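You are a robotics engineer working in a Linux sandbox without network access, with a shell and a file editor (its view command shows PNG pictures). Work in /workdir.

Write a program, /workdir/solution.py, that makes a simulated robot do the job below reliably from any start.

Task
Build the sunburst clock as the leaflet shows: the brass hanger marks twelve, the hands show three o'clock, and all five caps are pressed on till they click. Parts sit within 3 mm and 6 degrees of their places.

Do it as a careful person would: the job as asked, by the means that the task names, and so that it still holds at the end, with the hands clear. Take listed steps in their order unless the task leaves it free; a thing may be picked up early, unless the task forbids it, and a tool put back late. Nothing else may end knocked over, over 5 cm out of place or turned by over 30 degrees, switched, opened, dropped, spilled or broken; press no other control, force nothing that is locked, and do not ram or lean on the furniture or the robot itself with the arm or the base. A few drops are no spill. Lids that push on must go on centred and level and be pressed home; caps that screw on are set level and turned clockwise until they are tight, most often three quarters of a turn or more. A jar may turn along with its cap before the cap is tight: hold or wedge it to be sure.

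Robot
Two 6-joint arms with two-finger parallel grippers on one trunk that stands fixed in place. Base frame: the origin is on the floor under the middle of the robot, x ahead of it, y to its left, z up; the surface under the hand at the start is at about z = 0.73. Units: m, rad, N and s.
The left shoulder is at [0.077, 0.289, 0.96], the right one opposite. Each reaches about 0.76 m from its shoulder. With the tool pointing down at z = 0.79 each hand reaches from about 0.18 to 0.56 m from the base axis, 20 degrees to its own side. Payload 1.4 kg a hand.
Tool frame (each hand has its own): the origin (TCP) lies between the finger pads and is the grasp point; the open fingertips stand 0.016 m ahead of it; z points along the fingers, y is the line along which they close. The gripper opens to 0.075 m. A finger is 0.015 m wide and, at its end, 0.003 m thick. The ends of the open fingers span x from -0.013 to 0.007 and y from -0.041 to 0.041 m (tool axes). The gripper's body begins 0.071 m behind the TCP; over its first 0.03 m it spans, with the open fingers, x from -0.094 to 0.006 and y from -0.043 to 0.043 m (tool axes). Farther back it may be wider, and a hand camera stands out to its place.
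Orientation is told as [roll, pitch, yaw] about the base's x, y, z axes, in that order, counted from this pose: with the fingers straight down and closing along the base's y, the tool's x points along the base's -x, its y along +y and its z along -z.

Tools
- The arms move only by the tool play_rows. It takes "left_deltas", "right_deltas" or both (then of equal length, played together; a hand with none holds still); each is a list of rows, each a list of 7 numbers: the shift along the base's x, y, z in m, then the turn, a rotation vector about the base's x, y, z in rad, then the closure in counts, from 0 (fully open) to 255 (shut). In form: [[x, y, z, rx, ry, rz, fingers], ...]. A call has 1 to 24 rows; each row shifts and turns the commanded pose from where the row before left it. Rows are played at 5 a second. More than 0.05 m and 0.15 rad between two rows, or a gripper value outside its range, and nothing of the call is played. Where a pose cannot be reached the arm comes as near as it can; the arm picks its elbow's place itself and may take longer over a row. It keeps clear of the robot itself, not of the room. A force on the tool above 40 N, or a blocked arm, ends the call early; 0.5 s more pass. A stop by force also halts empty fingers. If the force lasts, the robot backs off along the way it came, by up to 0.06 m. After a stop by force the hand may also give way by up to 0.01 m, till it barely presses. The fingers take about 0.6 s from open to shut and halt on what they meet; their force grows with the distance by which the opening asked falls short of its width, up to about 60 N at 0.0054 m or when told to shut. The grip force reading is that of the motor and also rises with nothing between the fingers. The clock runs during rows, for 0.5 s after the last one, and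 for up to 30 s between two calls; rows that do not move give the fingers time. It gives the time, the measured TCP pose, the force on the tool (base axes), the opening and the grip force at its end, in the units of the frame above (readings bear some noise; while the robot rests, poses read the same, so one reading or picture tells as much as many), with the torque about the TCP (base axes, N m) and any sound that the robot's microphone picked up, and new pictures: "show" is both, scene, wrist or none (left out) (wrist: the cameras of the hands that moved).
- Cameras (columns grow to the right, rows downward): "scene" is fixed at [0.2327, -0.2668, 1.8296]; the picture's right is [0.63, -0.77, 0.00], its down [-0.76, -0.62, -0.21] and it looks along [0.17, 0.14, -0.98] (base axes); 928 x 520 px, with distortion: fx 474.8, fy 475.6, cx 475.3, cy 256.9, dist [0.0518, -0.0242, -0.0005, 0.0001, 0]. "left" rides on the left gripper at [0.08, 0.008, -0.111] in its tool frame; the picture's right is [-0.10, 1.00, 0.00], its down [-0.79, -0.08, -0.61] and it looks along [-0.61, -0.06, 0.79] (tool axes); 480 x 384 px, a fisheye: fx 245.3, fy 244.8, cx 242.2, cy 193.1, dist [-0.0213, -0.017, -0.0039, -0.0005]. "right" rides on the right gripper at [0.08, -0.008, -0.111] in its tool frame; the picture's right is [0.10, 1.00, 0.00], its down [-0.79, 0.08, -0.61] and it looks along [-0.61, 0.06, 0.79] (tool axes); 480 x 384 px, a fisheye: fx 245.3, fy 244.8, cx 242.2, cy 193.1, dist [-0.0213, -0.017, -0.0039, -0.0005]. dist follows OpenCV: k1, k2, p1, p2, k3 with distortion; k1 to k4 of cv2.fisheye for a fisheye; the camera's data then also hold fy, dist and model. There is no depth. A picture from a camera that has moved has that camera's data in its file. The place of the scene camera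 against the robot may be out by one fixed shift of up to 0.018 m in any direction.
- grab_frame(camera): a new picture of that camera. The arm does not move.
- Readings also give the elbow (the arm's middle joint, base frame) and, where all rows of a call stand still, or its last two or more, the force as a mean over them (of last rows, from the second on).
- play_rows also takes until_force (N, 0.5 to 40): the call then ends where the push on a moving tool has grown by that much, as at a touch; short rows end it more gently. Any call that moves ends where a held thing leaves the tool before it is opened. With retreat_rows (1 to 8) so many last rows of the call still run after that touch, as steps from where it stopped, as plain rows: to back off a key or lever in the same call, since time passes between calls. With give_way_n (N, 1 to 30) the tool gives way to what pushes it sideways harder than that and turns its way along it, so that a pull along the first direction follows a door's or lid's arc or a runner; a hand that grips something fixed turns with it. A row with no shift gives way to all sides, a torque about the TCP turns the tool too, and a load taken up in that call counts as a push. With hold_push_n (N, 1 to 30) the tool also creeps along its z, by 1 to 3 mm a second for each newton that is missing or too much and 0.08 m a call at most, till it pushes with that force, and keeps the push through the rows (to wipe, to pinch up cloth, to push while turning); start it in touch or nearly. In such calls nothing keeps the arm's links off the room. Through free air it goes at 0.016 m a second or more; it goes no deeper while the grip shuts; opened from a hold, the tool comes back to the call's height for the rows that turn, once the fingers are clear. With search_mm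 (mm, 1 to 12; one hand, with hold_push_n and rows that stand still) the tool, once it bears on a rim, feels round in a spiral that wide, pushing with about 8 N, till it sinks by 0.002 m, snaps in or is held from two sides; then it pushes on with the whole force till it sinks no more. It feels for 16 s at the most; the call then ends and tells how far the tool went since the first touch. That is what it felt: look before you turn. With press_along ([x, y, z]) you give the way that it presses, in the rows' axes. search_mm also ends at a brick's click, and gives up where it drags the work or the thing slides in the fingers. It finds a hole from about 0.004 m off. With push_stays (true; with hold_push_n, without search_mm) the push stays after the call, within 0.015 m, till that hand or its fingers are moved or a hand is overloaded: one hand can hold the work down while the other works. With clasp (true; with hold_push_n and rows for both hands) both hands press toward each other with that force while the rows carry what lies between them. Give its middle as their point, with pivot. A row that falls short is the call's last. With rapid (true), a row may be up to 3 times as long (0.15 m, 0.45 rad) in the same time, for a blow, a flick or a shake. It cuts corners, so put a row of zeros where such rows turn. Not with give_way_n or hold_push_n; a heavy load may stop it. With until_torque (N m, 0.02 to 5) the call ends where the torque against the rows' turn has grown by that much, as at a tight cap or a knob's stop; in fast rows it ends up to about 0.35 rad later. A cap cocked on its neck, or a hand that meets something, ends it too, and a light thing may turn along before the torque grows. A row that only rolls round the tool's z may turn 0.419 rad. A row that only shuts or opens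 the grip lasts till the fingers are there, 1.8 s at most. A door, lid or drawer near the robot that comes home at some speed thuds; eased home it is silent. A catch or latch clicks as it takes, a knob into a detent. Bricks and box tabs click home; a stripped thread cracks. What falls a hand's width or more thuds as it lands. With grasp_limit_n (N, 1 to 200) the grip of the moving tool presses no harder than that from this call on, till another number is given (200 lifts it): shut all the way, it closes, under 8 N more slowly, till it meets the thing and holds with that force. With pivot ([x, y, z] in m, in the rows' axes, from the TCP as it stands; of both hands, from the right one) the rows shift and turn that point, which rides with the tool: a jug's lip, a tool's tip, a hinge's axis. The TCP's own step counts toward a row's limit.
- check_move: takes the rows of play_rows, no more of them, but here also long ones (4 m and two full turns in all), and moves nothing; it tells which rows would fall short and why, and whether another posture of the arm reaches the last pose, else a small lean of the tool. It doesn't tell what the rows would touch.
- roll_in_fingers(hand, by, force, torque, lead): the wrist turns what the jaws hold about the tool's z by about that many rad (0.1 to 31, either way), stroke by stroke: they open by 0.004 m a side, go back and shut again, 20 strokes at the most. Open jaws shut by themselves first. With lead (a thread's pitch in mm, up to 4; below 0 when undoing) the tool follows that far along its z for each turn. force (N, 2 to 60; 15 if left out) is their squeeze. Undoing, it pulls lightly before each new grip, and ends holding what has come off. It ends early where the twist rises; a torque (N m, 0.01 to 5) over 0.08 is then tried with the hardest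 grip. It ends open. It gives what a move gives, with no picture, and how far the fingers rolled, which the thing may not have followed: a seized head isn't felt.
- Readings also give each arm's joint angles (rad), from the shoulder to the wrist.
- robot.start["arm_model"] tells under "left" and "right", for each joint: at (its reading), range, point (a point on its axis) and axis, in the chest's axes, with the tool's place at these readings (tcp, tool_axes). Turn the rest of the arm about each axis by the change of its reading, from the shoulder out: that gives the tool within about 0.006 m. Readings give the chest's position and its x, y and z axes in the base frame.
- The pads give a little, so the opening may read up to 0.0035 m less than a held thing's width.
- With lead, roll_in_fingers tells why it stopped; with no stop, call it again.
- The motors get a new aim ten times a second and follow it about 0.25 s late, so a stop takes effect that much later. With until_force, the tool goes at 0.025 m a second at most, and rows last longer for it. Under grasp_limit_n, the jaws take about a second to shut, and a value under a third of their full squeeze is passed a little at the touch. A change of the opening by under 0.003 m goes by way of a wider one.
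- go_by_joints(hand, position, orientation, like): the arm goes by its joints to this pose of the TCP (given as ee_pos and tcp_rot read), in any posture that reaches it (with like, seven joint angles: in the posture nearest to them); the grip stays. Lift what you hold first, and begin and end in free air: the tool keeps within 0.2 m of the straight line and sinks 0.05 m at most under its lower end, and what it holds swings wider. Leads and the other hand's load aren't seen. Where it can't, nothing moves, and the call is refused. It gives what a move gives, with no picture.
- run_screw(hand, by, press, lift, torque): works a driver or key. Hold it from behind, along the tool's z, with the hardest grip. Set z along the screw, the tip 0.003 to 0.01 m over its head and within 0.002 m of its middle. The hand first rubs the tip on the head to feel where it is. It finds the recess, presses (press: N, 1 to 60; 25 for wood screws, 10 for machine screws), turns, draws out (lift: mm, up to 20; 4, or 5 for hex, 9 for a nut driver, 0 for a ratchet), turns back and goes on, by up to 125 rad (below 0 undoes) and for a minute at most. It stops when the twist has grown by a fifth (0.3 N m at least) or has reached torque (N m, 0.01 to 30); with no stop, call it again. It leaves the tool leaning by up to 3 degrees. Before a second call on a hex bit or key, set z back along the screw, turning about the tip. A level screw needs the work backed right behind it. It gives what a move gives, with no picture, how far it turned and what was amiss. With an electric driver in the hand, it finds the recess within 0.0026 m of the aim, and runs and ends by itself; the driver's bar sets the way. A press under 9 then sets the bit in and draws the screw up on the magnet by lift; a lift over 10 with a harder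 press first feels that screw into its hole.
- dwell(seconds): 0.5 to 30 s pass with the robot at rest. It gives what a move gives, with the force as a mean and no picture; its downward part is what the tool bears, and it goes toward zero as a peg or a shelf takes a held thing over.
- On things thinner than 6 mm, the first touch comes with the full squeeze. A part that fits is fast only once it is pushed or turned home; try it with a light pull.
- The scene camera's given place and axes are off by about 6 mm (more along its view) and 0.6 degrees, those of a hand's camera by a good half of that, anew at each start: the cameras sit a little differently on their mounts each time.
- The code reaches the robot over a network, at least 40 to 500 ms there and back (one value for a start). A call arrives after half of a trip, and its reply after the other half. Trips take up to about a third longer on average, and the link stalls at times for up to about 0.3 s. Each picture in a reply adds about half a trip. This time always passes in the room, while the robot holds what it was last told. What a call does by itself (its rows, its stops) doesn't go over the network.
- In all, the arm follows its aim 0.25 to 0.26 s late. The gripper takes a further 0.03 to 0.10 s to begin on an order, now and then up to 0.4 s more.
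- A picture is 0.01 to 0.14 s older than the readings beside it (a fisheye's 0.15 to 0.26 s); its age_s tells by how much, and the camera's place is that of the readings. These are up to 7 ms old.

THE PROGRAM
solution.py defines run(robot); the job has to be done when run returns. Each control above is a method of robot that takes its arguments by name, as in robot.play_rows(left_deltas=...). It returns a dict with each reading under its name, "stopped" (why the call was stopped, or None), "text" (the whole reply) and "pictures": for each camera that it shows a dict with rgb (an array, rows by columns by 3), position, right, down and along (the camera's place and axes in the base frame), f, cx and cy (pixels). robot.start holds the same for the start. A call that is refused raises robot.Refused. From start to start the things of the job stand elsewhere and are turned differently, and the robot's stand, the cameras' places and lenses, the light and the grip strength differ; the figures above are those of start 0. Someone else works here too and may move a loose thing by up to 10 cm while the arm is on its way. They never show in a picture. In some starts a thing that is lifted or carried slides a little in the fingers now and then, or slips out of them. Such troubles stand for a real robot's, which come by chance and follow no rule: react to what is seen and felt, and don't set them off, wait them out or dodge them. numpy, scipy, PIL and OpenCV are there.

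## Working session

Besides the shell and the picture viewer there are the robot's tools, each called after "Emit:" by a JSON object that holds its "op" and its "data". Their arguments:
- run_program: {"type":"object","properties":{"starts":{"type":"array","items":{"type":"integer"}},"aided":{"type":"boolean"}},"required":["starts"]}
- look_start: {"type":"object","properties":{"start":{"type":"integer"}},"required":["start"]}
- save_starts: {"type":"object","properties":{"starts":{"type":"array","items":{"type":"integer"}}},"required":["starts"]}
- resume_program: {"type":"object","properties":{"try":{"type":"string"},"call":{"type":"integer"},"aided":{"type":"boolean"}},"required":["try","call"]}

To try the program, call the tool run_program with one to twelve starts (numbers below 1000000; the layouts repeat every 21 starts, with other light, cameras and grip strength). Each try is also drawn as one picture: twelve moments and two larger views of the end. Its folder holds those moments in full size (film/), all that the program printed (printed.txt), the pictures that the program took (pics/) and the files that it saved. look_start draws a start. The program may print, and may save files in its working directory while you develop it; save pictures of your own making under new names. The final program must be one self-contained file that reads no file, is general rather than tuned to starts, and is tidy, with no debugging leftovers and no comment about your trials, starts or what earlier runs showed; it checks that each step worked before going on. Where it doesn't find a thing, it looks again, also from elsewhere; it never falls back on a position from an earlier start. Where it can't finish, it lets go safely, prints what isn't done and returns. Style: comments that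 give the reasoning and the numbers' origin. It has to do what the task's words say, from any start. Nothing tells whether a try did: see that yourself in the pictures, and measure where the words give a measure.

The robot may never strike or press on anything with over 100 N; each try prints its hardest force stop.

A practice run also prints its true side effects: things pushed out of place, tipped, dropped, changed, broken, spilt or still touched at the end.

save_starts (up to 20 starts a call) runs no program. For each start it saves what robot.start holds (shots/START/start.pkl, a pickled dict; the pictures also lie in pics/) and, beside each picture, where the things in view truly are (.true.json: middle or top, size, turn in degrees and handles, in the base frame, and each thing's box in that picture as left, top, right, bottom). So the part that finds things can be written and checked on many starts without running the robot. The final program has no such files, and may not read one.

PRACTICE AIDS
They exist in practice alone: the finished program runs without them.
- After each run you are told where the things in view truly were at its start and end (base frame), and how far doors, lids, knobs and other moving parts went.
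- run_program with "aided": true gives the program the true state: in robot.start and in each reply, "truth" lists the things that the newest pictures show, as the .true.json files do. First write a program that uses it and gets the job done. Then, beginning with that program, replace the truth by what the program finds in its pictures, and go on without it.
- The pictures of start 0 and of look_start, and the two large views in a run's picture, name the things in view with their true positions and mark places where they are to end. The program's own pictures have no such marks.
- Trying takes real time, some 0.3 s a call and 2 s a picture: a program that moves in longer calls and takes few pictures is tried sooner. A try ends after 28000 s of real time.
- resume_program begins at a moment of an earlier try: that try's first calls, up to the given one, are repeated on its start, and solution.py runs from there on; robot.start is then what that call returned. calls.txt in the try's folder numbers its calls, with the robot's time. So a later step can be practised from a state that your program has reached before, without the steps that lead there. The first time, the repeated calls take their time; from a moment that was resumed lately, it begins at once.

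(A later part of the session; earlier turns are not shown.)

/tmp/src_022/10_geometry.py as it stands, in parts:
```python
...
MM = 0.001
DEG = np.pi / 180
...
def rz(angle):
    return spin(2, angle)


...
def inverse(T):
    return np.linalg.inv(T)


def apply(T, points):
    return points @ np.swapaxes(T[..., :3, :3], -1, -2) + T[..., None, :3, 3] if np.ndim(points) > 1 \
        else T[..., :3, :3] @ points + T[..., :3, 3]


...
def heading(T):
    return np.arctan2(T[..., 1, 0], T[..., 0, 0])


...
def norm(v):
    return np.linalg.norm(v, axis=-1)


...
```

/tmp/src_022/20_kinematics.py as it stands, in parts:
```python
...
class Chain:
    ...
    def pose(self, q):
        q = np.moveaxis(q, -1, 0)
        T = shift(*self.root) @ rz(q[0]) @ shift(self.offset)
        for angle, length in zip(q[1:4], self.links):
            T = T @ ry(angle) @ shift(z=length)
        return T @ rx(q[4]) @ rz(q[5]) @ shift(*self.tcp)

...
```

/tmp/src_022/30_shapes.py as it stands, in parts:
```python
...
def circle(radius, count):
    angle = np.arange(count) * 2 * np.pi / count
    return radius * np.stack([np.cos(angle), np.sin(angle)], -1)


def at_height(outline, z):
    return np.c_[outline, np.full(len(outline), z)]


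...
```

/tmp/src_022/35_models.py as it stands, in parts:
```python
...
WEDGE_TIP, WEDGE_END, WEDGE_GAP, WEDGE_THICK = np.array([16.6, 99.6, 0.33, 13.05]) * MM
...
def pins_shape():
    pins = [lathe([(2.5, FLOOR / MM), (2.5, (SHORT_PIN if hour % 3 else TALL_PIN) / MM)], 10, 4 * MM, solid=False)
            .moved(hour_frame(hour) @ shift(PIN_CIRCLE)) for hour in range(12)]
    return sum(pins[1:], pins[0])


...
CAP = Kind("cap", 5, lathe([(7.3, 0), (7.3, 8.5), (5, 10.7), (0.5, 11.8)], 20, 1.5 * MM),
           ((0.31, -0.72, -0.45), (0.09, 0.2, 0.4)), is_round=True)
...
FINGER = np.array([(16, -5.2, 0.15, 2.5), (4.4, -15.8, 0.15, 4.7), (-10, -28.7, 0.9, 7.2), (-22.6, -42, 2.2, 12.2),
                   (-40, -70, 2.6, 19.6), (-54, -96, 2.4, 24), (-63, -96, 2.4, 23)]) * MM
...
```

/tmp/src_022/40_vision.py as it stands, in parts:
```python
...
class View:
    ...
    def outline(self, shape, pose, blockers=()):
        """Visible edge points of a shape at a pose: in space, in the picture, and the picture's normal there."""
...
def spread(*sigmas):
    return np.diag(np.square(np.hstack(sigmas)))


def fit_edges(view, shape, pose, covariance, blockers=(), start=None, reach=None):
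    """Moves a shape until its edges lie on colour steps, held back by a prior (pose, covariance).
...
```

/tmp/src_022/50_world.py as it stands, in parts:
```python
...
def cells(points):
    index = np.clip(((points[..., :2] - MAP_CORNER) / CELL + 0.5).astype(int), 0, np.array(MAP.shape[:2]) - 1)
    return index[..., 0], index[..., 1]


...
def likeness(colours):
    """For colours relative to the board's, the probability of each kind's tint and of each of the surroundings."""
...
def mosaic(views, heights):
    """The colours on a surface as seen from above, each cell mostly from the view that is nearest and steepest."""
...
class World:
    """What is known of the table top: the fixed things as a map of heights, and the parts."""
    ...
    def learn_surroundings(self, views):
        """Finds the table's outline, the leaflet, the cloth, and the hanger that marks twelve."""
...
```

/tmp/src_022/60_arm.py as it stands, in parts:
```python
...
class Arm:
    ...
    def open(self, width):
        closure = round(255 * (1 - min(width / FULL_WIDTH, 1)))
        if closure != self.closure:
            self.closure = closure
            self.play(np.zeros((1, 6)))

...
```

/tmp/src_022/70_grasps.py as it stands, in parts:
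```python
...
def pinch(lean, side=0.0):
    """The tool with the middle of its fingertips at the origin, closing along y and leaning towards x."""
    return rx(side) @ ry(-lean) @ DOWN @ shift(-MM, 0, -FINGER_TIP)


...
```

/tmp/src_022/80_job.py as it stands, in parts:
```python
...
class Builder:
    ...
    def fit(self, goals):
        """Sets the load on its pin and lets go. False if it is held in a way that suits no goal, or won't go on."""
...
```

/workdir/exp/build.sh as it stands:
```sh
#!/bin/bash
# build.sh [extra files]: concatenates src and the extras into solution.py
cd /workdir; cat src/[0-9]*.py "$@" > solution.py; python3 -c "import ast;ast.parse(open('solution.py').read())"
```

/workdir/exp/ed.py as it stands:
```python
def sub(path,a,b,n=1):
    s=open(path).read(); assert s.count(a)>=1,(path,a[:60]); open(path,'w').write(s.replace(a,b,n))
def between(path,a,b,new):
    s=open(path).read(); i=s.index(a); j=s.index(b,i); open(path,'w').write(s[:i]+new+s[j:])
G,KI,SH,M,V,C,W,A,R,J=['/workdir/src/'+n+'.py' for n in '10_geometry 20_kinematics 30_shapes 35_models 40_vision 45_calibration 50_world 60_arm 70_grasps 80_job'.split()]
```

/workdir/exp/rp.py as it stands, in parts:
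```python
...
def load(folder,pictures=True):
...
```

```bash
cd /workdir; cat src/40_vision.py src/30_shapes.py; cat exp/hd.py exp/cv1.py exp/dbg.py exp/lg.sh
```

```text
# ---------------------------------------------------------------- pictures

class View:
    """One picture of a hand's fisheye camera; `pose` is the best estimate of where it was taken."""

    def __init__(self, picture, q, width):
        self.lens, self.q, self.width = picture, q, width
        self.rgb = picture["rgb"]
        self.centre = np.array([picture["cx"], picture["cy"]])
        self.focal = np.array([picture["f"], picture["fy"]])
        self.pose, self.white = np.eye(4), 1
        self.free = np.ones(self.rgb.shape[:2], bool)

    def to_pixels(self, local):
        off_axis = np.hypot(local[..., 0], local[..., 1]) + 1e-12
        angle = np.arctan2(off_axis, local[..., 2])
        bent = np.minimum(angle, 1.3)
        bent = angle * np.polyval(np.r_[self.lens["dist"][::-1], 1], bent * bent)
        return self.centre + self.focal * local[..., :2] * (bent / off_axis)[..., None]

    def project(self, points):
        return self.to_pixels((points - self.pose[:3, 3]) @ self.pose[:3, :3])

    def rays(self, pixels):
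        """Directions in the camera's own frame."""
        plane = (pixels - self.centre) / self.focal
        angle = bent = norm(plane) + 1e-12
        for _ in range(6):
            angle = bent / np.polyval(np.r_[self.lens["dist"][::-1], 1], angle * angle)
        return np.c_[plane * (np.sin(angle) / bent)[:, None], np.cos(angle)]

    def mask_gripper(self, mount):
        """Leaves out the gripper, the picture's frame and the dark corners outside the lens circle."""
        rows, columns = self.rgb.shape[:2]
        free = np.zeros((rows, columns), np.uint8)
        cv2.circle(free, tuple(self.centre.astype(int).tolist()), int(1.03 * self.focal[0]), 1, -1)
        free[[0, -1]] = free[:, [0, -1]] = 0
        rings = [finger_rings(self.width, side) for side in (1, -1)]
        pieces = [finger[i:i + 2] for finger in rings for i in range(len(FINGER) - 1)]
        half = self.width / 2 + FINGER[-1, 3]
        pieces += [prism(rectangle((-0.045, -half), (FINGER_BACK, half)), -0.068, -0.058).solids[0],
                   prism(rectangle((-0.09, -0.047), (FINGER_BACK, 0.047)), -0.16, -0.068).solids[0]]
        for piece in pieces:
            corners = piece.reshape(-1, 3)
            corners = np.vstack([corners, (corners + np.roll(corners, 1, 0)) / 2])
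            pixels = self.to_pixels(apply(inverse(mount), corners))
            cv2.fillConvexPoly(free, cv2.convexHull(pixels.round().astype(np.int32)), 0)
        self.free = cv2.erode(free, np.ones((5, 5))) > 0

    def shows(self, pixels):
        column, row = np.moveaxis(np.clip(pixels.round().astype(int), 0, np.array(self.free.shape[::-1]) - 1), -1, 0)
        return self.free[row, column]

    def colours(self, pixels):
        where = np.atleast_3d(pixels.T).T.astype(np.float32) if pixels.ndim == 2 else pixels.astype(np.float32)
        found = cv2.remap(self.rgb, where, None, cv2.INTER_CUBIC, borderMode=cv2.BORDER_REPLICATE)
        return found.reshape(pixels.shape[:-1] + (3,)).astype(np.float32)

    def outline(self, shape, pose, blockers=()):
        """Visible edge points of a shape at a pose: in space, in the picture, and the picture's normal there."""
        edges = shape.edges
        sight = apply(inverse(pose), self.pose[:3, 3]) - edges[:, :3]
        one, two = (sight * edges[:, 6:9]).sum(1) > 0, (sight * edges[:, 9:12]).sum(1) > 0
        edges = edges[np.choose(edges[:, 12].astype(int) + 1, [one & two, one != two, one | two])]
        points = apply(pose, edges[:, :3])
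        pixels = self.project(points)
        along = self.project(points + 1e-4 * edges[:, 3:6] @ pose[:3, :3].T) - pixels
        # An edge that runs nearly along the line of sight has no direction in the picture.
        keep = self.shows(pixels) & (norm(along) * norm(points - self.pose[:3, 3]) > 0.25e-4 * self.focal[0])
        for other, place in blockers:
            back = inverse(place)
            keep[keep] = ~other.hides(apply(back, self.pose[:3, 3]), apply(back, points[keep]))
        return points[keep], pixels[keep], unit(along[keep])[:, ::-1] * (1, -1)

    def steps(self, pixels, normals, reach):
        """Colour steps across each edge point within `reach` pixels: their offsets, and weights from 0 to 1."""
        offsets = np.arange(-reach - 1.5, reach + 1.51, 0.5)
        line = pixels[:, None] + offsets[:, None] * normals[:, None]
        sideways = normals[:, None, ::-1] * (1, -1)
        profile = sum(self.colours(line + k * sideways) for k in (-1, 0, 1)) / 3
        step = norm(profile[:, 4:] + profile[:, 3:-1] - profile[:, 1:-3] - profile[:, :-4]) / 3
        before, here, after = step[:, :-2], step[:, 1:-1], step[:, 2:]
        peak = (here > before) & (here >= after)
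        fraction = np.where(peak, (before - after) / np.minimum(2 * (before + after - 2 * here), -1e-6), 0)
        # Grain makes steps of up to some 5 grey levels a pixel; a step of 10 counts half.
        return offsets[3:-3] + 0.5 * fraction, peak * here ** 2 / (here ** 2 + 10.0 ** 2)


Fit = namedtuple("Fit", "pose covariance support count")


def spread(*sigmas):
    return np.diag(np.square(np.hstack(sigmas)))


def fit_edges(view, shape, pose, covariance, blockers=(), start=None, reach=None):
    """Moves a shape until its edges lie on colour steps, held back by a prior (pose, covariance).

    Each step near an edge point pulls with a Gaussian weight that narrows as the fit closes in, so that
    shadows and grain lose to the steps that agree with one another. The search starts as wide as the prior's
    three sigma (`reach`, in pixels), and `support` is the mean weight at its end.
    """
    prior, stiffness = pose, np.linalg.inv(covariance)
    pose = pose if start is None else start
    while True:
        points, pixels, normals = view.outline(shape, pose, blockers)
        if len(points) < 8:
            return Fit(prior, covariance, 0.0, 0)
        moved = view.project(points + 1e-5 * np.eye(3)[:, None]) - pixels
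        gradient = (moved * normals).sum(2).T * 1e5
        jacobian = np.c_[gradient, np.cross(points - pose[:3, 3], gradient)]
        reach = reach or np.clip(3 * np.sqrt((jacobian @ covariance * jacobian).sum(1).mean()), 3, 14)
        offsets, weights = view.steps(pixels, normals, np.ceil(reach))
        so_far, step = difference(pose, prior), np.zeros(6)
        for width in np.geomspace(reach / 2, max(reach / 4, 0.5), 5):
            pull = weights * np.exp(-0.5 * ((offsets - (jacobian @ step)[:, None]) / width) ** 2)
            total = pull.sum(1)
            trust = jacobian.T * (total / (total + 0.15) / (2 * width ** 2))
            information = trust @ jacobian + stiffness
            step = np.linalg.solve(information, trust @ ((pull * offsets).sum(1) / (total + 1e-9)) - stiffness @ so_far)
        pose = nudge(pose, step)
        if reach <= 2:
            return Fit(pose, np.linalg.inv(information), total.mean(), len(points))
        reach = max(0.65 * reach, 2)


# ---------------------------------------------------------------- shapes

def unit(v):
    return v / np.maximum(norm(v), 1e-12)[..., None]


def circle(radius, count):
    angle = np.arange(count) * 2 * np.pi / count
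    return radius * np.stack([np.cos(angle), np.sin(angle)], -1)


def at_height(outline, z):
    return np.c_[outline, np.full(len(outline), z)]


class Shape:
    """Points along the edges that a camera sees of a thing, and the convex solids that it fills.

    An edge row holds the point, the edge's direction, the normals of its two faces, and its kind:
    1 for a ridge, -1 for a groove, 0 where the surface is smooth and only shows as an outline.
    """

    def __init__(self, edges, solids):
        self.edges, self.solids = edges, solids
        self.planes = [np.unique(ConvexHull(solid).equations.round(7), axis=0) for solid in solids]

    def __add__(self, other):
        return Shape(np.vstack([self.edges, other.edges]), self.solids + other.solids)

    def moved(self, T):
        turned = (self.edges[:, 3:12].reshape(-1, 3) @ T[:3, :3].T).reshape(-1, 9)
        edges = np.c_[apply(T, self.edges[:, :3]), turned, self.edges[:, 12]]
        return Shape(edges, [apply(T, solid) for solid in self.solids])

    def top(self, points):
        """Height of the solids' top over points in the plane; -1 beside them."""
        result = np.full(len(points), -1.0)
        for planes in self.planes:
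            up = planes[:, 2] > 0
            z = -(points @ planes[:, :2].T + planes[:, 3]) / np.where(up, planes[:, 2], planes[:, 2] - 1e-9)
            top = z[:, up].min(1)
            result = np.where(top >= z[:, ~up].max(1), np.maximum(top, result), result)
        return result

    def hides(self, eye, points):
        """Which points lie behind a solid as seen from the eye; the last 1 mm of each ray is left out."""
        hidden = np.zeros(len(points), bool)
        rays = points - eye
        end = 1 - MM / norm(rays)
        for planes in self.planes:
            rate = rays @ planes[:, :3].T + 1e-12
            crossing = -(planes[:, :3] @ eye + planes[:, 3]) / rate
            enter = np.where(rate < 0, crossing, 0).max(1)
            hidden |= enter < np.minimum(np.where(rate > 0, crossing, 1).min(1), end)
        return hidden


def loft(rings, spacing, solid=True):
    """The surface through rings of points (each anticlockwise, the lowest first), closed at both ends."""
    rings = np.array(rings, float)
    middles = np.broadcast_to(rings.mean(1, keepdims=True), rings.shape)
    grid = np.concatenate([middles[:1], rings, middles[-1:]])
    after = np.roll(grid, -1, 1)
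    normal = unit(np.cross(after[1:] - grid[:-1], grid[1:] - after[:-1]))
    start = np.concatenate([rings, rings[:-1]]).reshape(-1, 3)
    end = np.concatenate([after[1:-1], rings[1:]]).reshape(-1, 3)
    right = np.concatenate([normal[:-1], normal[1:-1]]).reshape(-1, 3)
    left = np.concatenate([normal[1:], np.roll(normal[1:-1], 1, 1)]).reshape(-1, 3)
    along = unit(end - start)
    kind = np.sign((np.cross(left, right) * along).sum(1)) * ((left * right).sum(1) < 0.6)
    count = np.maximum(1, np.round(norm(end - start) / spacing)).astype(int)
    edge = np.repeat(np.arange(len(count)), count)
    part = np.concatenate([(np.arange(n) + 0.5) / n for n in count])[:, None]
    points = start[edge] + part * (end - start)[edge]
    return Shape(np.c_[points, along[edge], left[edge], right[edge], kind[edge]], [rings.reshape(-1, 3)] * solid)


def prism(outline, bottom, top, spacing=3 * MM):
    return loft([at_height(outline, bottom), at_height(outline, top)], spacing)


def lathe(profile, count, spacing=2 * MM, solid=True):
    """A turned part; the profile lists radius and height in mm."""
    return loft([at_height(circle(r * MM / np.cos(np.pi / count), count), z * MM) for r, z in profile], spacing, solid)


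def bore(radius, top):
    """The upper edge of a hole (mm)."""
    edges = lathe([(radius + 1, top), (radius, top), (radius, top - 5)], 12, solid=False).edges
    return Shape(edges[(edges[:, 12] == 1) & (edges[:, 2] > (top - 0.1) * MM)
                       & (norm(edges[:, :2]) < (radius + 0.5) * MM)], [])
from dv import *
import glob, multiprocessing as mp
cv2.setNumThreads(1)
def one(run):
    board,views,truth=pickle.load(open(f'/tmp/sv/{run}.pkl','rb')); W=World(board); lm=W.landmarks; W.learn_surroundings(views)
    colours,seen=mosaic(views,W.ground); share=likeness(colours)
    pins, prior = pins_shape(), spread([0.7 * MM] * 3, [0.1 * DEG] * 2, 3 * DEG)
    sc=[]
    for t in (0,30,60):
        fits=[fit_edges(view,pins,board@rz(t*DEG),prior,[(lm,board)]) for view in views]
        sc.append(np.sum([f.support*f.count for f in fits])/np.sum([f.count for f in fits]))
    spots = at_height(circle(4 * MM, 8) + (0.122, 0), 0)
    br=[share[CAP][cells(apply(board @ rz(t*DEG), spots))].sum() for t in range(0,360,30)]
    if run in('022_start0','022_start13','20_start2','020_start2'):
        a=window(board[None,:3,3],0.17); cv2.imwrite(f'/tmp/hd_{run}.png',cv2.resize((colours[a][::-1,::-1,::-1]*130).clip(0,255).astype(np.uint8),None,fx=2.5,fy=2.5,interpolation=cv2.INTER_CUBIC))
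    return '%s b %.1f clock %.1f pins %s brass %s'%(run,heading(board)/DEG,heading(W.clock)/DEG,np.round(sc,2),np.round(br).astype(int))
if __name__=='__main__':
    runs=sorted((os.path.basename(f)[:-4] for f in glob.glob('/tmp/sv/*.pkl')),key=lambda r:int(r.split('start')[1])%21)
    with mp.Pool(2) as P:
        for l in P.imap(one,runs): print(l,flush=True)
from dv import *
import glob
K={k.name:k for k in KINDS+CAP.postures}
def view_of(d):
    rgb=cv2.imread(d['lens']['file'])[:,:,::-1].copy(); v=View(dict(d['lens'],rgb=rgb),None,0); v.pose=d['vpose']; v.white=d['white']; v.free=np.unpackbits(d['free'])[:rgb.shape[0]*rgb.shape[1]].reshape(rgb.shape[:2])>0; return v
def caps():
    D=[]
    for f in sorted(glob.glob('/tmp/cv/*.pkl')):
        for d in pickle.load(open(f,'rb'))[2]:
            if K[d['kind']].upright is not CAP or d['lens']['file'] is None: continue
            p=Part(K[d['kind']],d['pose']); s=d['vpose'][:3,3]-p.middle; d.update(run=os.path.basename(f)[:-4],mid=p.middle,dist=norm(s),steep=s[2]/norm(s))
            if d['dist']<0.24 and d['steep']>0.55 and d['q']>0.42: D.append(d)
    return D
def patch(d,n=44,half=11*MM):
    v=view_of(d); s=unit(v.pose[:3,3]-d['mid']); r=unit(np.cross((0,0,1),s)); u=np.cross(s,r); g=np.linspace(-half,half,n)
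    return v.colours(v.project(d['mid']+g[None,:,None]*r-g[:,None,None]*u))
if __name__=='__main__':
    D=caps(); print(len(D)); D.sort(key=lambda d:(d['kind'],d['run'],d['call'])); ims=[]
    for i,d in enumerate(D):
        im=cv2.resize((255*(patch(d).clip(0,255)/255)**.8).astype(np.uint8)[:,:,::-1],(64,64),interpolation=cv2.INTER_CUBIC); cv2.putText(im,'%d%s'%(i,d['kind'][0].replace('c','')),(0,9),0,.33,(0,255,255) if d['known'] else (255,255,0),1); ims.append(im)
    while len(ims)%22: ims.append(ims[0]*0)
    cv2.imwrite('/workdir/view/m.png',np.vstack([np.hstack(ims[i:i+22]) for i in range(0,len(ims),22)])); pickle.dump(D,open('/tmp/caps.pkl','wb'))


# ---- development only
import os,sys
np.set_printoptions(precision=1,suppress=True,linewidth=200)
LOGF=open('log.txt','w') if '_start' in os.getcwd() else None
STATE={}
SC=np.r_[[1e3]*3,[1/DEG]*3]
def trace(*a):
    r=STATE.get('robot')
    if LOGF or STATE.get('loud'): print(*(['%d|%d'%(r.calls,r.clock)] if r else []),*[round(float(x),2) if isinstance(x,(float,np.floating)) else x for x in a],file=LOGF or sys.stdout,flush=True)
def snap(view,name,items=(),point=None,half=100,sc=3):
    if not LOGF: return
    im=cv2.resize(np.ascontiguousarray(view.rgb[:,:,::-1]),None,fx=sc,fy=sc,interpolation=cv2.INTER_CUBIC)
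    for sh,T,bl in items:
        for u in view.outline(sh,T,bl)[1]: cv2.circle(im,tuple(np.round(((u+.5)*sc-.5)*8).astype(int).tolist()),6,(0,255,0),-1,cv2.LINE_AA,3)
    u=np.clip((view.project(np.array(point))*sc).astype(int),half*sc,[im.shape[1]-half*sc,im.shape[0]-half*sc]); h=half*sc
    os.makedirs('s',exist_ok=True); cv2.imwrite('s/%04d_%s.jpg'%(STATE['robot'].calls,name),im[u[1]-h:u[1]+h,u[0]-h:u[0]+h])
#!/bin/bash
# lg.sh RUN [from_call to_call] [pattern]
awk -F'|' -v a=${2:-0} -v b=${3:-99999} '$1>=a && $1<=b' /workdir/runs/$1/log.txt | grep -E "${4:-PICK|FIT|LAY|seat|TROUBLE|SHOVE|DONE}" | sed 's/  */ /g; s/\[ /[/g; s/ wedge//; s/\. / /g; s/\.\]/]/g' | cut -c1-${W:-150}
```

```bash
cd /workdir; cat src/60_arm.py; cat exp/cv2_.py exp/sv.py exp/pk.py
```

```text
# ---------------------------------------------------------------- moving an arm

FULL_WIDTH = 75 * MM
TIP = shift(MM, 0, FINGER_TIP)  # the middle of the fingertips in the tool's frame


class Trouble(Exception):
    """A step didn't work; the job goes on from a fresh look."""


class Arm:
    """One arm. Poses are true ones, as far as the calibration knows them; `q` are joint angles as read."""

    # A joint only starts once its command leads it by this much, so every move is commanded that much further.
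    STICTION = np.array([0.25, 0.8, 0.5, 0.35, 0.3, 0.4]) * DEG
    # Half the play between each motor, where the angle is read, and its link.
    BACKLASH = np.array([0.165, 0.03, 0.02, 0.04, 0.06, 0.03]) * DEG
    STIFFNESS = np.array([75, 75, 70, 12, 9, 9])  # N m / rad, from pressing on the board

    def __init__(self, robot, side):
        self.robot, self.side = robot, side
        self.chain = Chain(robot.start, side)
        self.q, self.snapped = None, False
        self.take(robot.start)
        picture = robot.start["pictures"][side]
        camera = shift(*picture["position"])
        camera[:3, :3] = Rotation.from_matrix(np.c_[picture["right"], picture["down"], picture["along"]]).as_matrix()
        self.calibration = Calibration(self.chain, inverse(self.reading) @ camera)
        self.command, self.strain, self.closure, self.white = None, np.zeros(6), 0, 1
        self.forget_place()

    def forget_place(self):
        self.correction = np.eye(4)  # what the last picture adds to the calibration near this place
        self.leads = np.outer((-1, 1), self.STICTION)  # backwards and forwards; they change with the posture

    def take(self, reply):
        roll, pitch, yaw = reply[self.side + "_tcp_rot"]
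        self.reading = shift(*reply[self.side + "_ee_pos"]) @ rz(yaw) @ ry(pitch) @ rx(roll) @ DOWN
        motors = self.chain.joints(self.reading)
        self.q = motors if self.q is None else np.clip(self.q, motors - self.BACKLASH, motors + self.BACKLASH)
        self.width = reply[self.side + "_width"]
        self.reply = reply
        # A cap snaps as it goes home and pops as it comes off.
        sounds = str(reply.get("heard"))
        home, off = max(sounds.rfind("snap"), sounds.rfind("click")), sounds.rfind("pop")
        self.snapped = self.snapped if home == off else home > off

    @property
    def pose(self):
        return self.correction @ self.calibration.tool(self.q)

    def joints(self, T):
        return self.calibration.joints(inverse(self.correction) @ T)

    def play(self, rows, **options):
        """Plays steps of the commanded pose with the present closure."""
        # A row may be 0.05 m and 0.15 rad long at most.
        pieces = (np.maximum(norm(rows[:, :3]) / 0.049, norm(rows[:, 3:]) / 0.149) + 1).astype(int)
        # The robot keeps four decimals of a row; what is rounded off goes into the next one, or the command would drift.
        rows = np.diff(np.cumsum(np.repeat(rows / pieces[:, None], pieces, 0), 0).round(4), axis=0, prepend=0)
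        rows = np.c_[rows, np.full(len(rows), self.closure)]
        for first in range(0, len(rows), 24):
            self.take(self.robot.play_rows(**{self.side + "_deltas": rows[first:first + 24].tolist()}, **options))
            if self.reply["stopped"] or "out of reach" in self.reply["text"]:
                self.command, self.strain = None, np.zeros(6)
                raise Trouble(f"the {self.side} arm stopped: {self.reply['stopped'] or 'out of reach'}")
            for row in rows[first:first + 24] if self.command is not None else ():
                self.command = nudge(self.command, row[:6])

    def regain_command(self):
        """After a stop the commanded pose is unknown; a move by joints to where the tool is sets it anew."""
        if self.command is None:
            self.command = self.reading
            turn = Rotation.from_matrix((self.reading @ inverse(DOWN))[:3, :3]).as_euler("xyz")
            with suppress(self.robot.Refused):
                self.take(self.robot.go_by_joints(hand=self.side, position=self.reading[:3, 3].tolist(), orientation=turn.tolist(),
                                                  like=list(self.reply[self.side + "_joint angles"])))

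    def commands_along(self, path, speed):
        """Joint commands that carry the joints along a dense path, easing in and out, with the lead that stiction needs."""
        poses = self.chain.pose(path)
        steps = difference(poses[1:], poses[:-1])
        # A radian counts as 0.2 m, which makes the row's two limits come at about the same speed.
        length = np.r_[0, np.cumsum(np.maximum(norm(steps[:, :3]), 0.2 * norm(steps[:, 3:])) + 1e-9)]
        count = int(np.ceil(5 * length[-1] / speed)) + (2 if length[-1] > 4 * MM else 0)
        pace = np.minimum(np.minimum(np.arange(count) + 1, count - np.arange(count)), 3)
        places = length[-1] * np.cumsum(pace) / pace.sum()
        now, before = (np.stack([np.interp(at, length, joint) for joint in path.T], -1) for at in (places, places - 0.02))
        return now + self.lead(np.clip((now - before) / (0.04 * DEG), -1, 1))

    def lead(self, way):
        """How far each joint's command has to be ahead of its link to go backwards (-1), stay (0) or go forwards (1)."""
        return self.leads.mean(0) + way * ((self.leads[1] - self.leads[0]) / 2 + self.BACKLASH)

    def send(self, commands):
        poses = np.concatenate([[self.reading if self.command is None else self.command], self.chain.pose(commands)])
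        self.play(difference(poses[1:], poses[:-1]))

    def follow(self, *paths, speed=0.14):
        """Goes along joint paths, one after the other."""
        commands = np.vstack([self.commands_along(path, speed) for path in paths])
        self.send(np.vstack([commands, commands[-1]]))

    def jacobian(self, q):
        """The fingertips' shift and turn per radian, a row for each joint."""
        return difference(self.calibration.tool(q + 1e-6 * np.eye(6)) @ TIP, self.calibration.tool(q) @ TIP) * 1e6

    def line(self, start, end):
        """The joint path on which the fingertips go straight."""
        step = difference(end @ TIP, start @ TIP)
        return self.joints(np.array([nudge(start @ TIP, part * step) for part in np.linspace(0, 1, 16)]) @ inverse(TIP))

    def move(self, target, speed=0.06, force=(0, 0, 0)):
        """Goes straight to a pose. To push with a force there, each joint is commanded on by its torque over its stiffness."""
        path = self.line(self.pose, target)
        before, self.strain = self.strain, self.jacobian(path[-1])[:, :3] @ force / self.STIFFNESS
        self.follow(path + np.linspace(before, self.strain, len(path)), speed=speed)

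    def miss(self, target):
        return difference(target @ TIP, self.pose @ TIP)[:3]

    def step(self, target, in_free_air=True):
        """A move of millimetres. Each joint that moves lands about 0.1 degrees off, so as few are moved as will do,
        with a degree of turn counted like a millimetre. In free air their leads are learnt from where they land."""
        weights = np.repeat([1 / MM, 1 / DEG], 3)
        jacobian, error = self.jacobian(self.q) * weights, difference(target @ TIP, self.pose @ TIP) * weights
        chosen = np.array(list(product((0, 1), repeat=6)))[1:]
        turns = chosen * (np.linalg.pinv(jacobian.T * chosen[:, None]) @ error)
        turn = turns[np.argmin(norm(turns @ jacobian - error) ** 2 + chosen @ (0.1 * DEG * norm(jacobian)) ** 2)]
        if abs(turn).max() > 4 * DEG:
            return self.move(target, 0.04)
        way, aim, motors = np.sign(turn), self.q + turn, self.chain.joints(self.reading)
        first = motors + self.lead(way) - way * (self.BACKLASH + 0.15 * DEG)
        last = np.where(way, aim + self.lead(way), first)
        self.strain = np.zeros(6)
        # At the end the leads are taken back, so that the joints rest in the middle of their stiction.
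        self.send(np.vstack([np.linspace(first, last, 4), last, last, last - self.lead(way) + self.lead(0) + way * self.BACKLASH]))
        if in_free_air:
            stuck = abs(self.chain.joints(self.reading) - motors) < 0.05 * DEG
            short = np.where(stuck, way * np.maximum(abs(turn), 0.15 * DEG), 0.5 * (aim - self.q)).clip(-0.25 * DEG, 0.25 * DEG)
            self.leads += short * abs(way) * (0.7 + 0.3 * np.outer((-1, 1), way))
            self.leads = self.leads.clip(*(np.outer((-1, 1), self.STICTION) + limit * DEG for limit in (-0.6, 0.6)))

    def settle(self, target, across, up, tries=4):
        """Steps on till the fingertips are near enough across and in height."""
        for left in range(tries, -1, -1):
            miss = self.miss(target)
            trace("      miss", miss * 1e3)  #DBG
            if norm(miss[:2]) < across and abs(miss[2]) < up:
                return True
            if left:
                self.step(target)
        return False

    def raised(self, T, z):
        """The pose T lifted to the height z, and drawn towards the shoulder as far as the arm's reach asks."""
        inward = np.arange(0, 0.15, 0.003)[:, None] * unit(self.chain.root[:2] - T[:2, 3])
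        poses = shift(*inward.T, max(z - T[2, 3], 0)) @ T
        return poses[np.argmax(np.minimum(self.chain.margin(self.joints(poses)), 0.015))]

    def open(self, width):
        closure = round(255 * (1 - min(width / FULL_WIDTH, 1)))
        if closure != self.closure:
            self.closure = closure
            self.play(np.zeros((1, 6)))

    def grip(self, force):
        # The leads are taken back first, or the joints would creep on by millimetres as the fingers shake them.
        self.send(self.chain.joints(self.reading)[None] + self.lead(0))
        self.closure = 255
        self.play(np.zeros((2, 6)), grasp_limit_n=force)

    def photograph(self):
        view = View(self.robot.grab_frame(camera=self.side)["pictures"][self.side], self.q, self.width)
        view.mask_gripper(self.calibration.mount)
        self.calibration.predict(view)
        view.white = self.white
        return view
from cv1 import *
D=pickle.load(open('/tmp/caps.pkl','rb'))
lab={i:'c' for i in range(len(D))}; lab.update({i:'u' for i in list(range(75,82))+[85,86,87,88]}); lab.update({i:'l' for i in (16,82,83,84)})
def bore(view,top):
    best=0
    for step in np.mgrid[-1.5:1.6:.75,-1.5:1.6:.75].reshape(2,-1).T*MM:
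        ring,inner=(np.log(view.colours(view.project(top+at_height(pts+step,0))).mean(-1)+8) for pts in (circle(5.2*MM,16),np.vstack([circle(2*MM,8),circle(1*MM,4)])))
        level=np.median(ring); best=max(best,np.percentile(level-inner,70)/(abs(ring-level).mean()+0.05))
    return best
rows=[]
for i,d in enumerate(D):
    v=view_of(d); board,clock,_=pickle.load(open(f"/tmp/cv/{d['run']}.pkl",'rb')); W=World(board); z=d['before'][1][2,3]
    centre=shift(*d['mid'][:2],z); W.parts=[Part(K[n],T) for n,T,f in d['parts']]; me=Part(CAP,centre); W.parts.append(me)
    c,u=(W.locate(k,centre,v,1.5*MM,[me]) for k in (CAP,UPTURNED_CAP)); l=max((W.locate(LYING_CAP,centre@rz(t),v,1.5*MM,[me]) for t in np.arange(8)*np.pi/4),key=lambda p:p.quality)
    b=max(bore(v,apply(p.pose,np.array([0,0,CAP.height]))) for p in (c,u))
    rows.append((lab[i],i,c.quality,u.quality-c.quality,l.quality-c.quality,b,d['dist'],d['steep']))
R=np.array([r[1:] for r in rows]); L=np.array([r[0] for r in rows])
for r in rows:
    if r[0]!='c' or r[5]>1.3 or r[4]>0.0: print(r[0],r[1],np.round(r[2:],2))
print('upright pct',np.percentile(R[L=='c'][:,1:5],[5,50,90,100],axis=0))
# survey regression against the truth; sv.py [runs]
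from dv import *
import solution as S, glob, multiprocessing as mp
cv2.setNumThreads(1)
def name(t):
    n=t['name']
    return [k for k in KINDS if k.name.split()[0] in n.replace('clock cap','cap')][0]
def world(run):
    board,views,truth=pickle.load(open(f'/tmp/sv/{run}.pkl','rb')); W=World(board); W.learn_surroundings(views); return W,views,truth
def one(run):
    t0=time.process_time(); W,views,truth=world(run); W.search(views,0.35); out=[]; used=set(); low=[]
    centre=lambda p: apply(p.pose,np.r_[(p.kind.corners[:,:2].max(0)+p.kind.corners[:,:2].min(0))/2,p.kind.height/2])
    pairs=[(np.array(t['centre']),centre(p)) for t in truth if 'wedge' in t['name'] for p in W.parts if p.kind is name(t) and norm(centre(p)-t['centre'])<.03]
    a,b=np.array(pairs).transpose(1,0,2); x=least_squares(lambda x:(apply(shift(x[0],x[1])@rz(x[2]),a)-b)[:,:2].ravel(),np.zeros(3),loss='cauchy',f_scale=.002).x; A=shift(x[0],x[1])@rz(x[2])
    for t in truth:
        try: k=name(t)
        except IndexError: continue
        c=apply(A,np.array(t['centre'])); cand=[(norm(centre(p)-c),i) for i,p in enumerate(W.parts) if p.kind.upright is k]
        d,i=min(cand,default=(1,0))
        if d>0.03: out.append('MISS %s(%d,%d)'%(k.name[:6],c[0]*1e3,c[1]*1e3)); continue
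        used.add(i); p=W.parts[i]; dz=(p.middle[2]-c[2])*1e3
        if d>0.006 or abs(dz)>3.2 or (not k.is_round and abs(wrap(heading(p.pose)-t['yaw']*DEG))>8*DEG): out.append('off %s(%d,%d) d%d dz%d q%.2f'%(p.kind.name[:6],c[0]*1e3,c[1]*1e3,d*1e3,dz,p.quality))
        elif p.quality<.5: low.append('%s%.2f'%(k.name[:3],p.quality))
    for i,p in enumerate(W.parts):
        if i not in used and p.kind.upright is not CAP: out.append('PHANTOM %s(%d,%d)q%.2f'%(p.kind.name[:6],*p.middle[:2]*1e3,p.quality))
    caps=' '.join('%s(%d,%d)%.2f'%(p.kind.name[0].replace('c',''),*p.middle[:2]*1e3,p.quality) for p in sorted(W.parts,key=lambda p:p.middle[1]) if p.kind.upright is CAP)
    return '%-12s %s | %s | %s'%(run[1:].replace('start',''),'; '.join(out),' '.join(low),caps)
if __name__=='__main__':
    runs=sys.argv[1:] or sorted((os.path.basename(f)[:-4] for f in glob.glob('/tmp/sv/*.pkl')),key=lambda r:int(r.split('start')[1])%21)
    with mp.Pool(2) as P:
        for l in P.imap(one,runs): print(l,flush=True)
import sys,re,glob,collections
T=collections.defaultdict(list)
for f in sorted(sum([glob.glob(f'/workdir/runs/{r}_start*/log.txt') for r in sys.argv[1].split(',')],[])):
    L=open(f).read().split('\n'); st=f.split('start')[1].split('/')[0]
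    idx=[i for i,l in enumerate(L) if ' PICK ' in l]+[len(L)]
    for a,b in zip(idx,idx[1:]):
        m=re.search(r'PICK (.*?) \[(.*?)\] (\w+) cost.*lean ([\d.]+) turn ([-\d.]+) z ([-\d.]+) w ([\d.]+)',L[a]); seg=L[a:b]
        k=m[1].replace(' wedge','')
        if len(sys.argv)>2 and not re.search(sys.argv[2],k): continue
        res='.'
        for l in seg:
            if ' FIT ' in l or ' LAY ' in l: res='ok'; break
            if 'TROUBLE' in l: res='slip' if 'left the tool' in l else 'miss' if 'missed' in l else 'down' if 'get down' in l else 'tr'; break
        if res=='ok' and any('left the tool' in l for l in seg): res='late'
        if res=='.': continue
        if k in('maple','walnut'): k='m/w'
        T[k,float(m[6]),round(float(m[4])),abs(round(float(m[5]))),round(float(m[7]))].append((res,st))
for key in sorted(T):
    c=collections.Counter(r for r,_ in T[key])
    print(*key,dict(c),' '.join(sorted({s for r,s in T[key] if r!='ok'})))
```

```bash
cd /workdir/exp; cat > e30.py <<'EOF'
from ed import *
between(W,'        turns = np.arange(360) * DEG\n','        self.landmarks += pins.moved','''        # The tall and short pins tell the clock's angle up to a quarter turn, and the hanger tells the quarter.
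        pins, prior = pins_shape(), spread([0.7 * MM] * 3, [0.1 * DEG] * 2, 3 * DEG)
        nearest = sorted(views, key=lambda view: -len(view.outline(pins, self.board)[0]) / norm(view.pose[:3, 3] - self.board[:3, 3]))[:6]
        trials = [[fit_edges(view, pins, self.board @ rz(turn), prior, [(self.landmarks, self.board)]) for view in nearest]
                  for turn in np.arange(0, 90, 6) * DEG]
        fits = max(trials, key=lambda fits: np.average([fit.support for fit in fits], weights=[fit.count + 1 for fit in fits]))
        quarters = self.board @ rz(np.median([heading(inverse(self.board) @ fit.pose) for fit in fits]) + np.arange(4) * np.pi / 2)
        self.clock = quarters[share[CAP][cells(apply(quarters, at_height(circle(3 * MM, 8) + (0.124, 0), 0)))].sum(1).argmax()]
''')
EOF
python3 e30.py; ./build.sh exp/dbg.py; cat > hd.py <<'EOF'
from dv import *
import glob, multiprocessing as mp
cv2.setNumThreads(1)
def one(run):
    board,views,truth=pickle.load(open(f'/tmp/sv/{run}.pkl','rb')); W=World(board); lm=W.landmarks; t0=time.process_time(); W.learn_surroundings(views); t0=time.process_time()-t0
    colours,seen=mosaic(views,W.ground); share=likeness(colours)
    br=[[share[CAP][cells(apply(W.clock @ rz(t*DEG), at_height(circle(3 * MM, 8) + (r, 0), 0)))].sum() for t in range(0,360,90)] for r in (.121,.124,.127)]
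    return '%s b %.1f clock %.1f %s t %.1f'%(run,heading(board)/DEG,heading(W.clock)/DEG,' '.join(str(np.round(b,1)) for b in br),t0)
if __name__=='__main__':
    runs=sorted((os.path.basename(f)[:-4] for f in glob.glob('/tmp/sv/*.pkl')),key=lambda r:int(r.split('start')[1])%21)
    with mp.Pool(2) as P:
        for l in P.imap(one,runs): print(l,flush=True)
EOF
OMP_NUM_THREADS=1 python3 hd.py
```

```text
022_start0 b 0.4 clock 0.4 [0.2 0.  0.  0. ] [1.5 0.  0.  0. ] [1.8 0.  0.  0. ] t 1.3
019_start1 b -0.2 clock -0.1 [0.1 0.  0.  0. ] [2.7 0.  0.  0. ] [3.1 0.  0.  0. ] t 1.2
019_start2 b -0.6 clock -0.7 [3.5 0.  0.  0. ] [4.9 0.  0.  0. ] [5.7 0.  0.  0. ] t 1.2
020_start2 b -0.5 clock -0.5 [3.3 0.  0.  0. ] [4.3 0.  0.  0. ] [5.3 0.  0.  0. ] t 1.3
019_start24 b -0.2 clock -0.2 [4.3 0.  0.  0. ] [6.4 0.  0.  0. ] [6. 0. 0. 0.] t 1.2
019_start3 b -0.2 clock -0.2 [2.1 0.  0.  0. ] [4.5 0.  0.  0. ] [5.3 0.  0.  0. ] t 1.2
017_start45 b -0.2 clock -0.2 [3.7 0.  0.  0. ] [5.6 0.  0.  0. ] [5.8 0.  0.  0. ] t 1.2
017_start66 b -0.2 clock -0.2 [4. 0. 0. 0.] [6.4 0.  0.  0. ] [6.2 0.  0.  0. ] t 1.2
017_start24 b -0.2 clock -0.2 [3.8 0.  0.  0. ] [6. 0. 0. 0.] [5.7 0.  0.  0. ] t 1.2
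020_start3 b -0.3 clock -0.3 [3.5 0.  0.  0. ] [4.4 0.  0.  0. ] [4.6 0.  0.  0. ] t 1.2
020_start4 b 0.3 clock 0.3 [1.9 0.  0.  0. ] [3.2 0.  0.  0. ] [5.2 0.  0.  0. ] t 1.2
019_start4 b -0.0 clock 0.0 [1.5 0.  0.  0. ] [2.9 0.  0.  0. ] [5.3 0.  0.  0. ] t 1.2
019_start5 b 0.4 clock 0.5 [2.6 0.  0.  0. ] [4.1 0.  0.  0. ] [5.7 0.  0.  0. ] t 1.2
020_start5 b 0.3 clock 0.4 [2.7 0.  0.  0. ] [4. 0. 0. 0.] [6. 0. 0. 0.] t 1.1
022_start5 b 0.4 clock 0.4 [2.5 0.  0.  0. ] [4.3 0.  0.  0. ] [5.2 0.  0.  0. ] t 1.1
021_start111 b -0.6 clock -0.6 [2.1 0.  0.  0. ] [3.8 0.  0.  0. ] [6.2 0.  0.  0. ] t 1.2
021_start69 b -2.3 clock -2.3 [1.9 0.  0.  0. ] [3.5 0.  0.  0. ] [4.9 0.  0.  0. ] t 1.2
021_start6 b -1.1 clock -1.1 [1.7 0.  0.  0. ] [3.3 0.  0.  0. ] [5.3 0.  0.  0. ] t 1.3
021_start27 b -0.6 clock -0.6 [2.5 0.  0.  0. ] [4.1 0.  0.  0. ] [5.1 0.  0.  0. ] t 1.3
021_start48 b -0.5 clock -0.5 [2.4 0.  0.  0. ] [4.2 0.  0.  0. ] [6.3 0.  0.  0. ] t 1.3
021_start90 b -0.5 clock -0.6 [2.8 0.  0.  0. ] [3.9 0.  0.  0. ] [6. 0. 0. 0.] t 1.2
020_start6 b -0.9 clock -0.9 [2.6 0.  0.  0. ] [4. 0. 0. 0.] [5. 0. 0. 0.] t 1.3
019_start7 b -0.7 clock -0.6 [2.7 0.  0.  0. ] [4.4 0.  0.  0. ] [5.9 0.  0.  0. ] t 1.3
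020_start7 b -0.8 clock -0.8 [2.2 0.  0.  0. ] [3.7 0.  0.  0. ] [5.5 0.  0.  0. ] t 1.3
020_start8 b -0.7 clock -0.7 [1.4 0.  0.  0. ] [4.1 0.  0.  0. ] [6. 0. 0. 0.] t 1.3
020_start9 b 0.4 clock 0.4 [1.2 0.  0.  0. ] [3.6 0.  0.  0. ] [4.8 0.  0.  0. ] t 1.3
022_start9 b 0.6 clock 0.6 [1.4 0.  0.  0. ] [3. 0. 0. 0.] [4.5 0.  0.  0. ] t 1.2
019_start9 b 0.6 clock 0.7 [1.2 0.  0.  0. ] [3.1 0.  0.  0. ] [3.9 0.  0.  0. ] t 1.2
019_start10 b 0.7 clock 0.8 [0.8 0.  0.  0. ] [4.2 0.  0.  0. ] [4.8 0.  0.  0. ] t 1.2
020_start10 b 0.7 clock 0.7 [0.3 0.  0.  0. ] [3.6 0.  0.  0. ] [4.7 0.  0.  0. ] t 1.2
022_start11 b 0.3 clock 0.4 [3.3 0.  0.  0. ] [4.9 0.  0.  0. ] [5.1 0.  0.  0. ] t 1.3
019_start12 b 0.9 clock 1.0 [2.7 0.  0.  0. ] [4.7 0.  0.  0. ] [6.6 0.  0.  0. ] t 1.4
020_start12 b 1.0 clock 1.0 [2.8 0.  0.  0. ] [4.8 0.  0.  0. ] [6.8 0.  0.  0. ] t 1.4
022_start13 b 0.1 clock -0.0 [0.8 0.  0.  0. ] [2.5 0.  0.  0. ] [3.5 0.  0.  0. ] t 1.4
022_start14 b 0.4 clock 0.4 [2. 0. 0. 0.] [3.3 0.  0.  0. ] [4.4 0.  0.  0. ] t 1.4
022_start15 b -0.6 clock -0.7 [1.7 0.  0.  0. ] [2.3 0.  0.  0. ] [3.3 0.  0.  0. ] t 1.4
019_start16 b -0.5 clock -0.5 [2.9 0.  0.  0. ] [3.7 0.  0.  0. ] [5.7 0.  0.  0. ] t 1.3
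020_start16 b -0.6 clock -0.5 [2.7 0.  0.  0. ] [3.7 0.  0.  0. ] [4.6 0.  0.  0. ] t 1.3
022_start17 b 0.4 clock 0.5 [2.8 0.  0.  0. ] [4.8 0.  0.  0. ] [6.6 0.  0.  0. ] t 1.3
019_start19 b -1.7 clock -1.7 [2.4 0.  0.  0. ] [3.7 0.  0.  0. ] [5.5 0.  0.  0. ] t 1.4
020_start19 b -1.8 clock -1.8 [1.7 0.  0.  0. ] [3.6 0.  0.  0. ] [4.9 0.  0.  0. ] t 1.4
022_start20 b -0.1 clock -0.0 [2.6 0.  0.  0. ] [5.5 0.  0.  0. ] [6.4 0.  0.  0. ] t 1.3
```

```bash
cd /workdir/exp; sed -i 's/circle(3 \* MM, 8) + (0.124, 0)/circle(3 * MM, 8) + (0.126, 0)/' ../src/50_world.py; python3 pk.py 022 'map|wal|pad'; cat > g1.py <<'EOF'
from dv import *
pad = np.array([(x, 0, z) for z in np.arange(16, -11, -1.0) for x in np.linspace(np.interp(z, FINGER[::-1, 0] / MM, FINGER[::-1, 1] / MM), 7, 9)]) * MM
for z in (10,8,6.7,5.5,5,1.5):
    for flip in (1,-1):
        out=[]
        for lean in (-26,-15,-11,-7,0,4,7,11,15,22,28,34,40,45):
            t=apply(pinch(lean*DEG),pad); lift=z*MM-t[:,2].min(); t=(t+(0,0,lift)); t=t[t[:,2]<WEDGE_THICK]; o=t[:,0]*flip
            out.append('%d:%.1f'%(lean,(WEDGE_THICK-t[o>o.max()-5*MM,2].min())*1e3))
        print(z,flip,' '.join(out))
EOF
python3 g1.py
```

```text
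m/w 1.41 10 0 46 {'miss': 1} 11
m/w 1.42 12 10 47 {'late': 1} 15
m/w 1.48 46 20 50 {'slip': 1} 15
m/w 1.5 0 0 46 {'ok': 6, 'down': 2} 20 5
m/w 1.5 7 0 34 {'tr': 2} 13
m/w 1.5 7 0 46 {'late': 1, 'ok': 5, 'down': 1} 13 20
m/w 1.5 7 10 47 {'ok': 1} 
m/w 1.5 7 10 49 {'down': 1} 14
m/w 1.5 15 0 43 {'ok': 2, 'late': 1} 5
m/w 1.5 15 0 49 {'ok': 1} 
m/w 1.5 15 10 48 {'down': 1} 5
m/w 1.5 15 10 49 {'ok': 1} 
m/w 1.5 22 0 37 {'ok': 1} 
m/w 1.5 22 0 43 {'ok': 12, 'down': 1} 5
m/w 1.5 26 0 37 {'down': 1} 13
m/w 1.5 26 0 49 {'miss': 2, 'down': 2} 11 5
m/w 1.5 26 10 39 {'tr': 1} 13
m/w 1.5 26 20 51 {'ok': 1} 
m/w 1.5 28 0 43 {'ok': 4} 
m/w 1.5 28 0 49 {'ok': 1} 
m/w 1.5 34 0 43 {'ok': 2} 
m/w 1.5 34 10 45 {'ok': 1} 
m/w 1.5 40 0 43 {'ok': 4, 'down': 1} 5
m/w 1.5 40 0 49 {'ok': 1} 
m/w 1.5 40 10 49 {'late': 1} 4
m/w 1.5 45 0 49 {'ok': 1} 
m/w 1.5 45 10 45 {'ok': 2} 
m/w 1.5 45 10 49 {'ok': 1} 
m/w 1.5 45 20 50 {'ok': 2} 
m/w 6.0 45 0 46 {'slip': 1} 5
m/w 6.0 45 10 48 {'ok': 1} 
m/w 8.0 0 0 43 {'ok': 69, 'miss': 3, 'late': 2, 'down': 4, 'slip': 1} 11 13 4 5
m/w 8.0 7 0 43 {'ok': 52, 'miss': 1, 'late': 4, 'down': 5} 11 13 14 17 2 5
m/w 8.0 15 0 40 {'miss': 3, 'ok': 9, 'slip': 23, 'late': 1} 11 20 5 7
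m/w 8.0 15 0 43 {'slip': 1} 5
m/w 8.0 22 0 40 {'miss': 5, 'down': 1} 11 20 5
m/w 8.0 26 0 43 {'miss': 1} 17
m/w 8.0 28 0 40 {'miss': 2, 'slip': 1} 17 20 4
padauk 1.45 24 0 37 {'ok': 1} 
padauk 1.48 46 10 39 {'slip': 1} 7
padauk 1.48 46 20 38 {'down': 1} 15
padauk 1.5 0 0 46 {'ok': 1} 
padauk 1.5 15 10 48 {'ok': 1} 
padauk 1.5 28 0 43 {'down': 1} 5
padauk 1.5 40 0 43 {'ok': 1} 
padauk 1.5 40 10 45 {'ok': 1} 
padauk 1.5 45 0 43 {'ok': 1} 
padauk 1.5 45 10 34 {'slip': 1} 0
padauk 1.5 45 10 45 {'ok': 1} 
padauk 1.5 45 20 50 {'ok': 1} 
padauk 5.0 0 0 43 {'ok': 18, 'slip': 1} 11
padauk 5.0 7 0 43 {'ok': 8, 'late': 2} 13 17
padauk 5.0 15 0 43 {'slip': 2, 'ok': 20, 'late': 1} 0 11 5
padauk 5.0 22 0 43 {'ok': 5} 
padauk 5.0 28 0 43 {'slip': 1, 'ok': 1} 11
padauk 5.0 34 0 43 {'ok': 1} 
padauk 5.0 40 0 43 {'ok': 1} 
padauk 6.0 7 10 33 {'ok': 1} 
padauk 6.0 40 10 33 {'miss': 1} 4
padauk 6.0 45 10 31 {'down': 1} 0
padauk 6.0 45 10 44 {'ok': 1} 
padauk 6.0 45 20 49 {'ok': 1} 
10 1 -26:1.6 -15:3.1 -11:3.1 -7:3.1 0:3.1 4:2.4 7:1.9 11:1.6 15:1.5 22:1.9 28:2.3 34:3.1 40:3.1 45:3.1
10 -1 -26:2.4 -15:1.5 -11:1.6 -7:2.1 0:3.1 4:3.1 7:3.1 11:3.1 15:3.1 22:3.1 28:3.1 34:3.1 40:3.1 45:3.1
8 1 -26:1.6 -15:3.6 -11:3.4 -7:4.2 0:5.1 4:4.3 7:3.7 11:3.3 15:2.7 22:2.2 28:2.2 34:3.3 40:4.1 45:5.1
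8 -1 -26:2.4 -15:3.1 -11:3.6 -7:4.1 0:5.1 4:5.1 7:5.1 11:5.1 15:5.1 22:5.1 28:5.1 34:5.1 40:5.1 45:5.1
6.7 1 -26:1.9 -15:3.4 -11:3.9 -7:3.7 0:5.3 4:5.5 7:5.0 11:4.3 15:4.0 22:3.5 28:2.8 34:2.9 40:4.4 45:5.3
6.7 -1 -26:3.0 -15:4.4 -11:4.9 -7:5.4 0:6.4 4:6.4 7:6.4 11:6.3 15:6.3 22:6.3 28:6.3 34:6.4 40:5.6 45:5.6
5.5 1 -26:2.1 -15:3.2 -11:3.5 -7:4.0 0:5.6 4:5.6 7:6.1 11:5.5 15:5.2 22:4.1 28:4.0 34:3.3 40:4.6 45:4.3
5.5 -1 -26:4.2 -15:5.6 -11:6.1 -7:6.6 0:7.6 4:7.6 7:7.6 11:7.6 15:7.6 22:7.6 28:7.6 34:6.7 40:6.0 45:5.4
5 1 -26:2.1 -15:2.9 -11:4.0 -7:3.6 0:5.1 4:6.1 7:6.6 11:6.0 15:5.3 22:4.6 28:4.5 34:3.8 40:4.1 45:4.8
5 -1 -26:4.7 -15:6.1 -11:6.6 -7:7.1 0:8.1 4:8.1 7:8.1 11:8.1 15:8.1 22:8.1 28:8.1 34:7.2 40:5.8 45:5.2
1.5 1 -26:2.0 -15:3.5 -11:3.5 -7:3.6 0:5.5 4:5.4 7:6.8 11:9.2 15:8.4 22:7.6 28:7.3 34:7.3 40:7.6 45:7.2
1.5 -1 -26:8.2 -15:9.6 -11:10.1 -7:10.6 0:11.6 4:11.6 7:11.6 11:11.6 15:11.6 22:11.6 28:8.9 34:7.4 40:5.4 45:5.2
```

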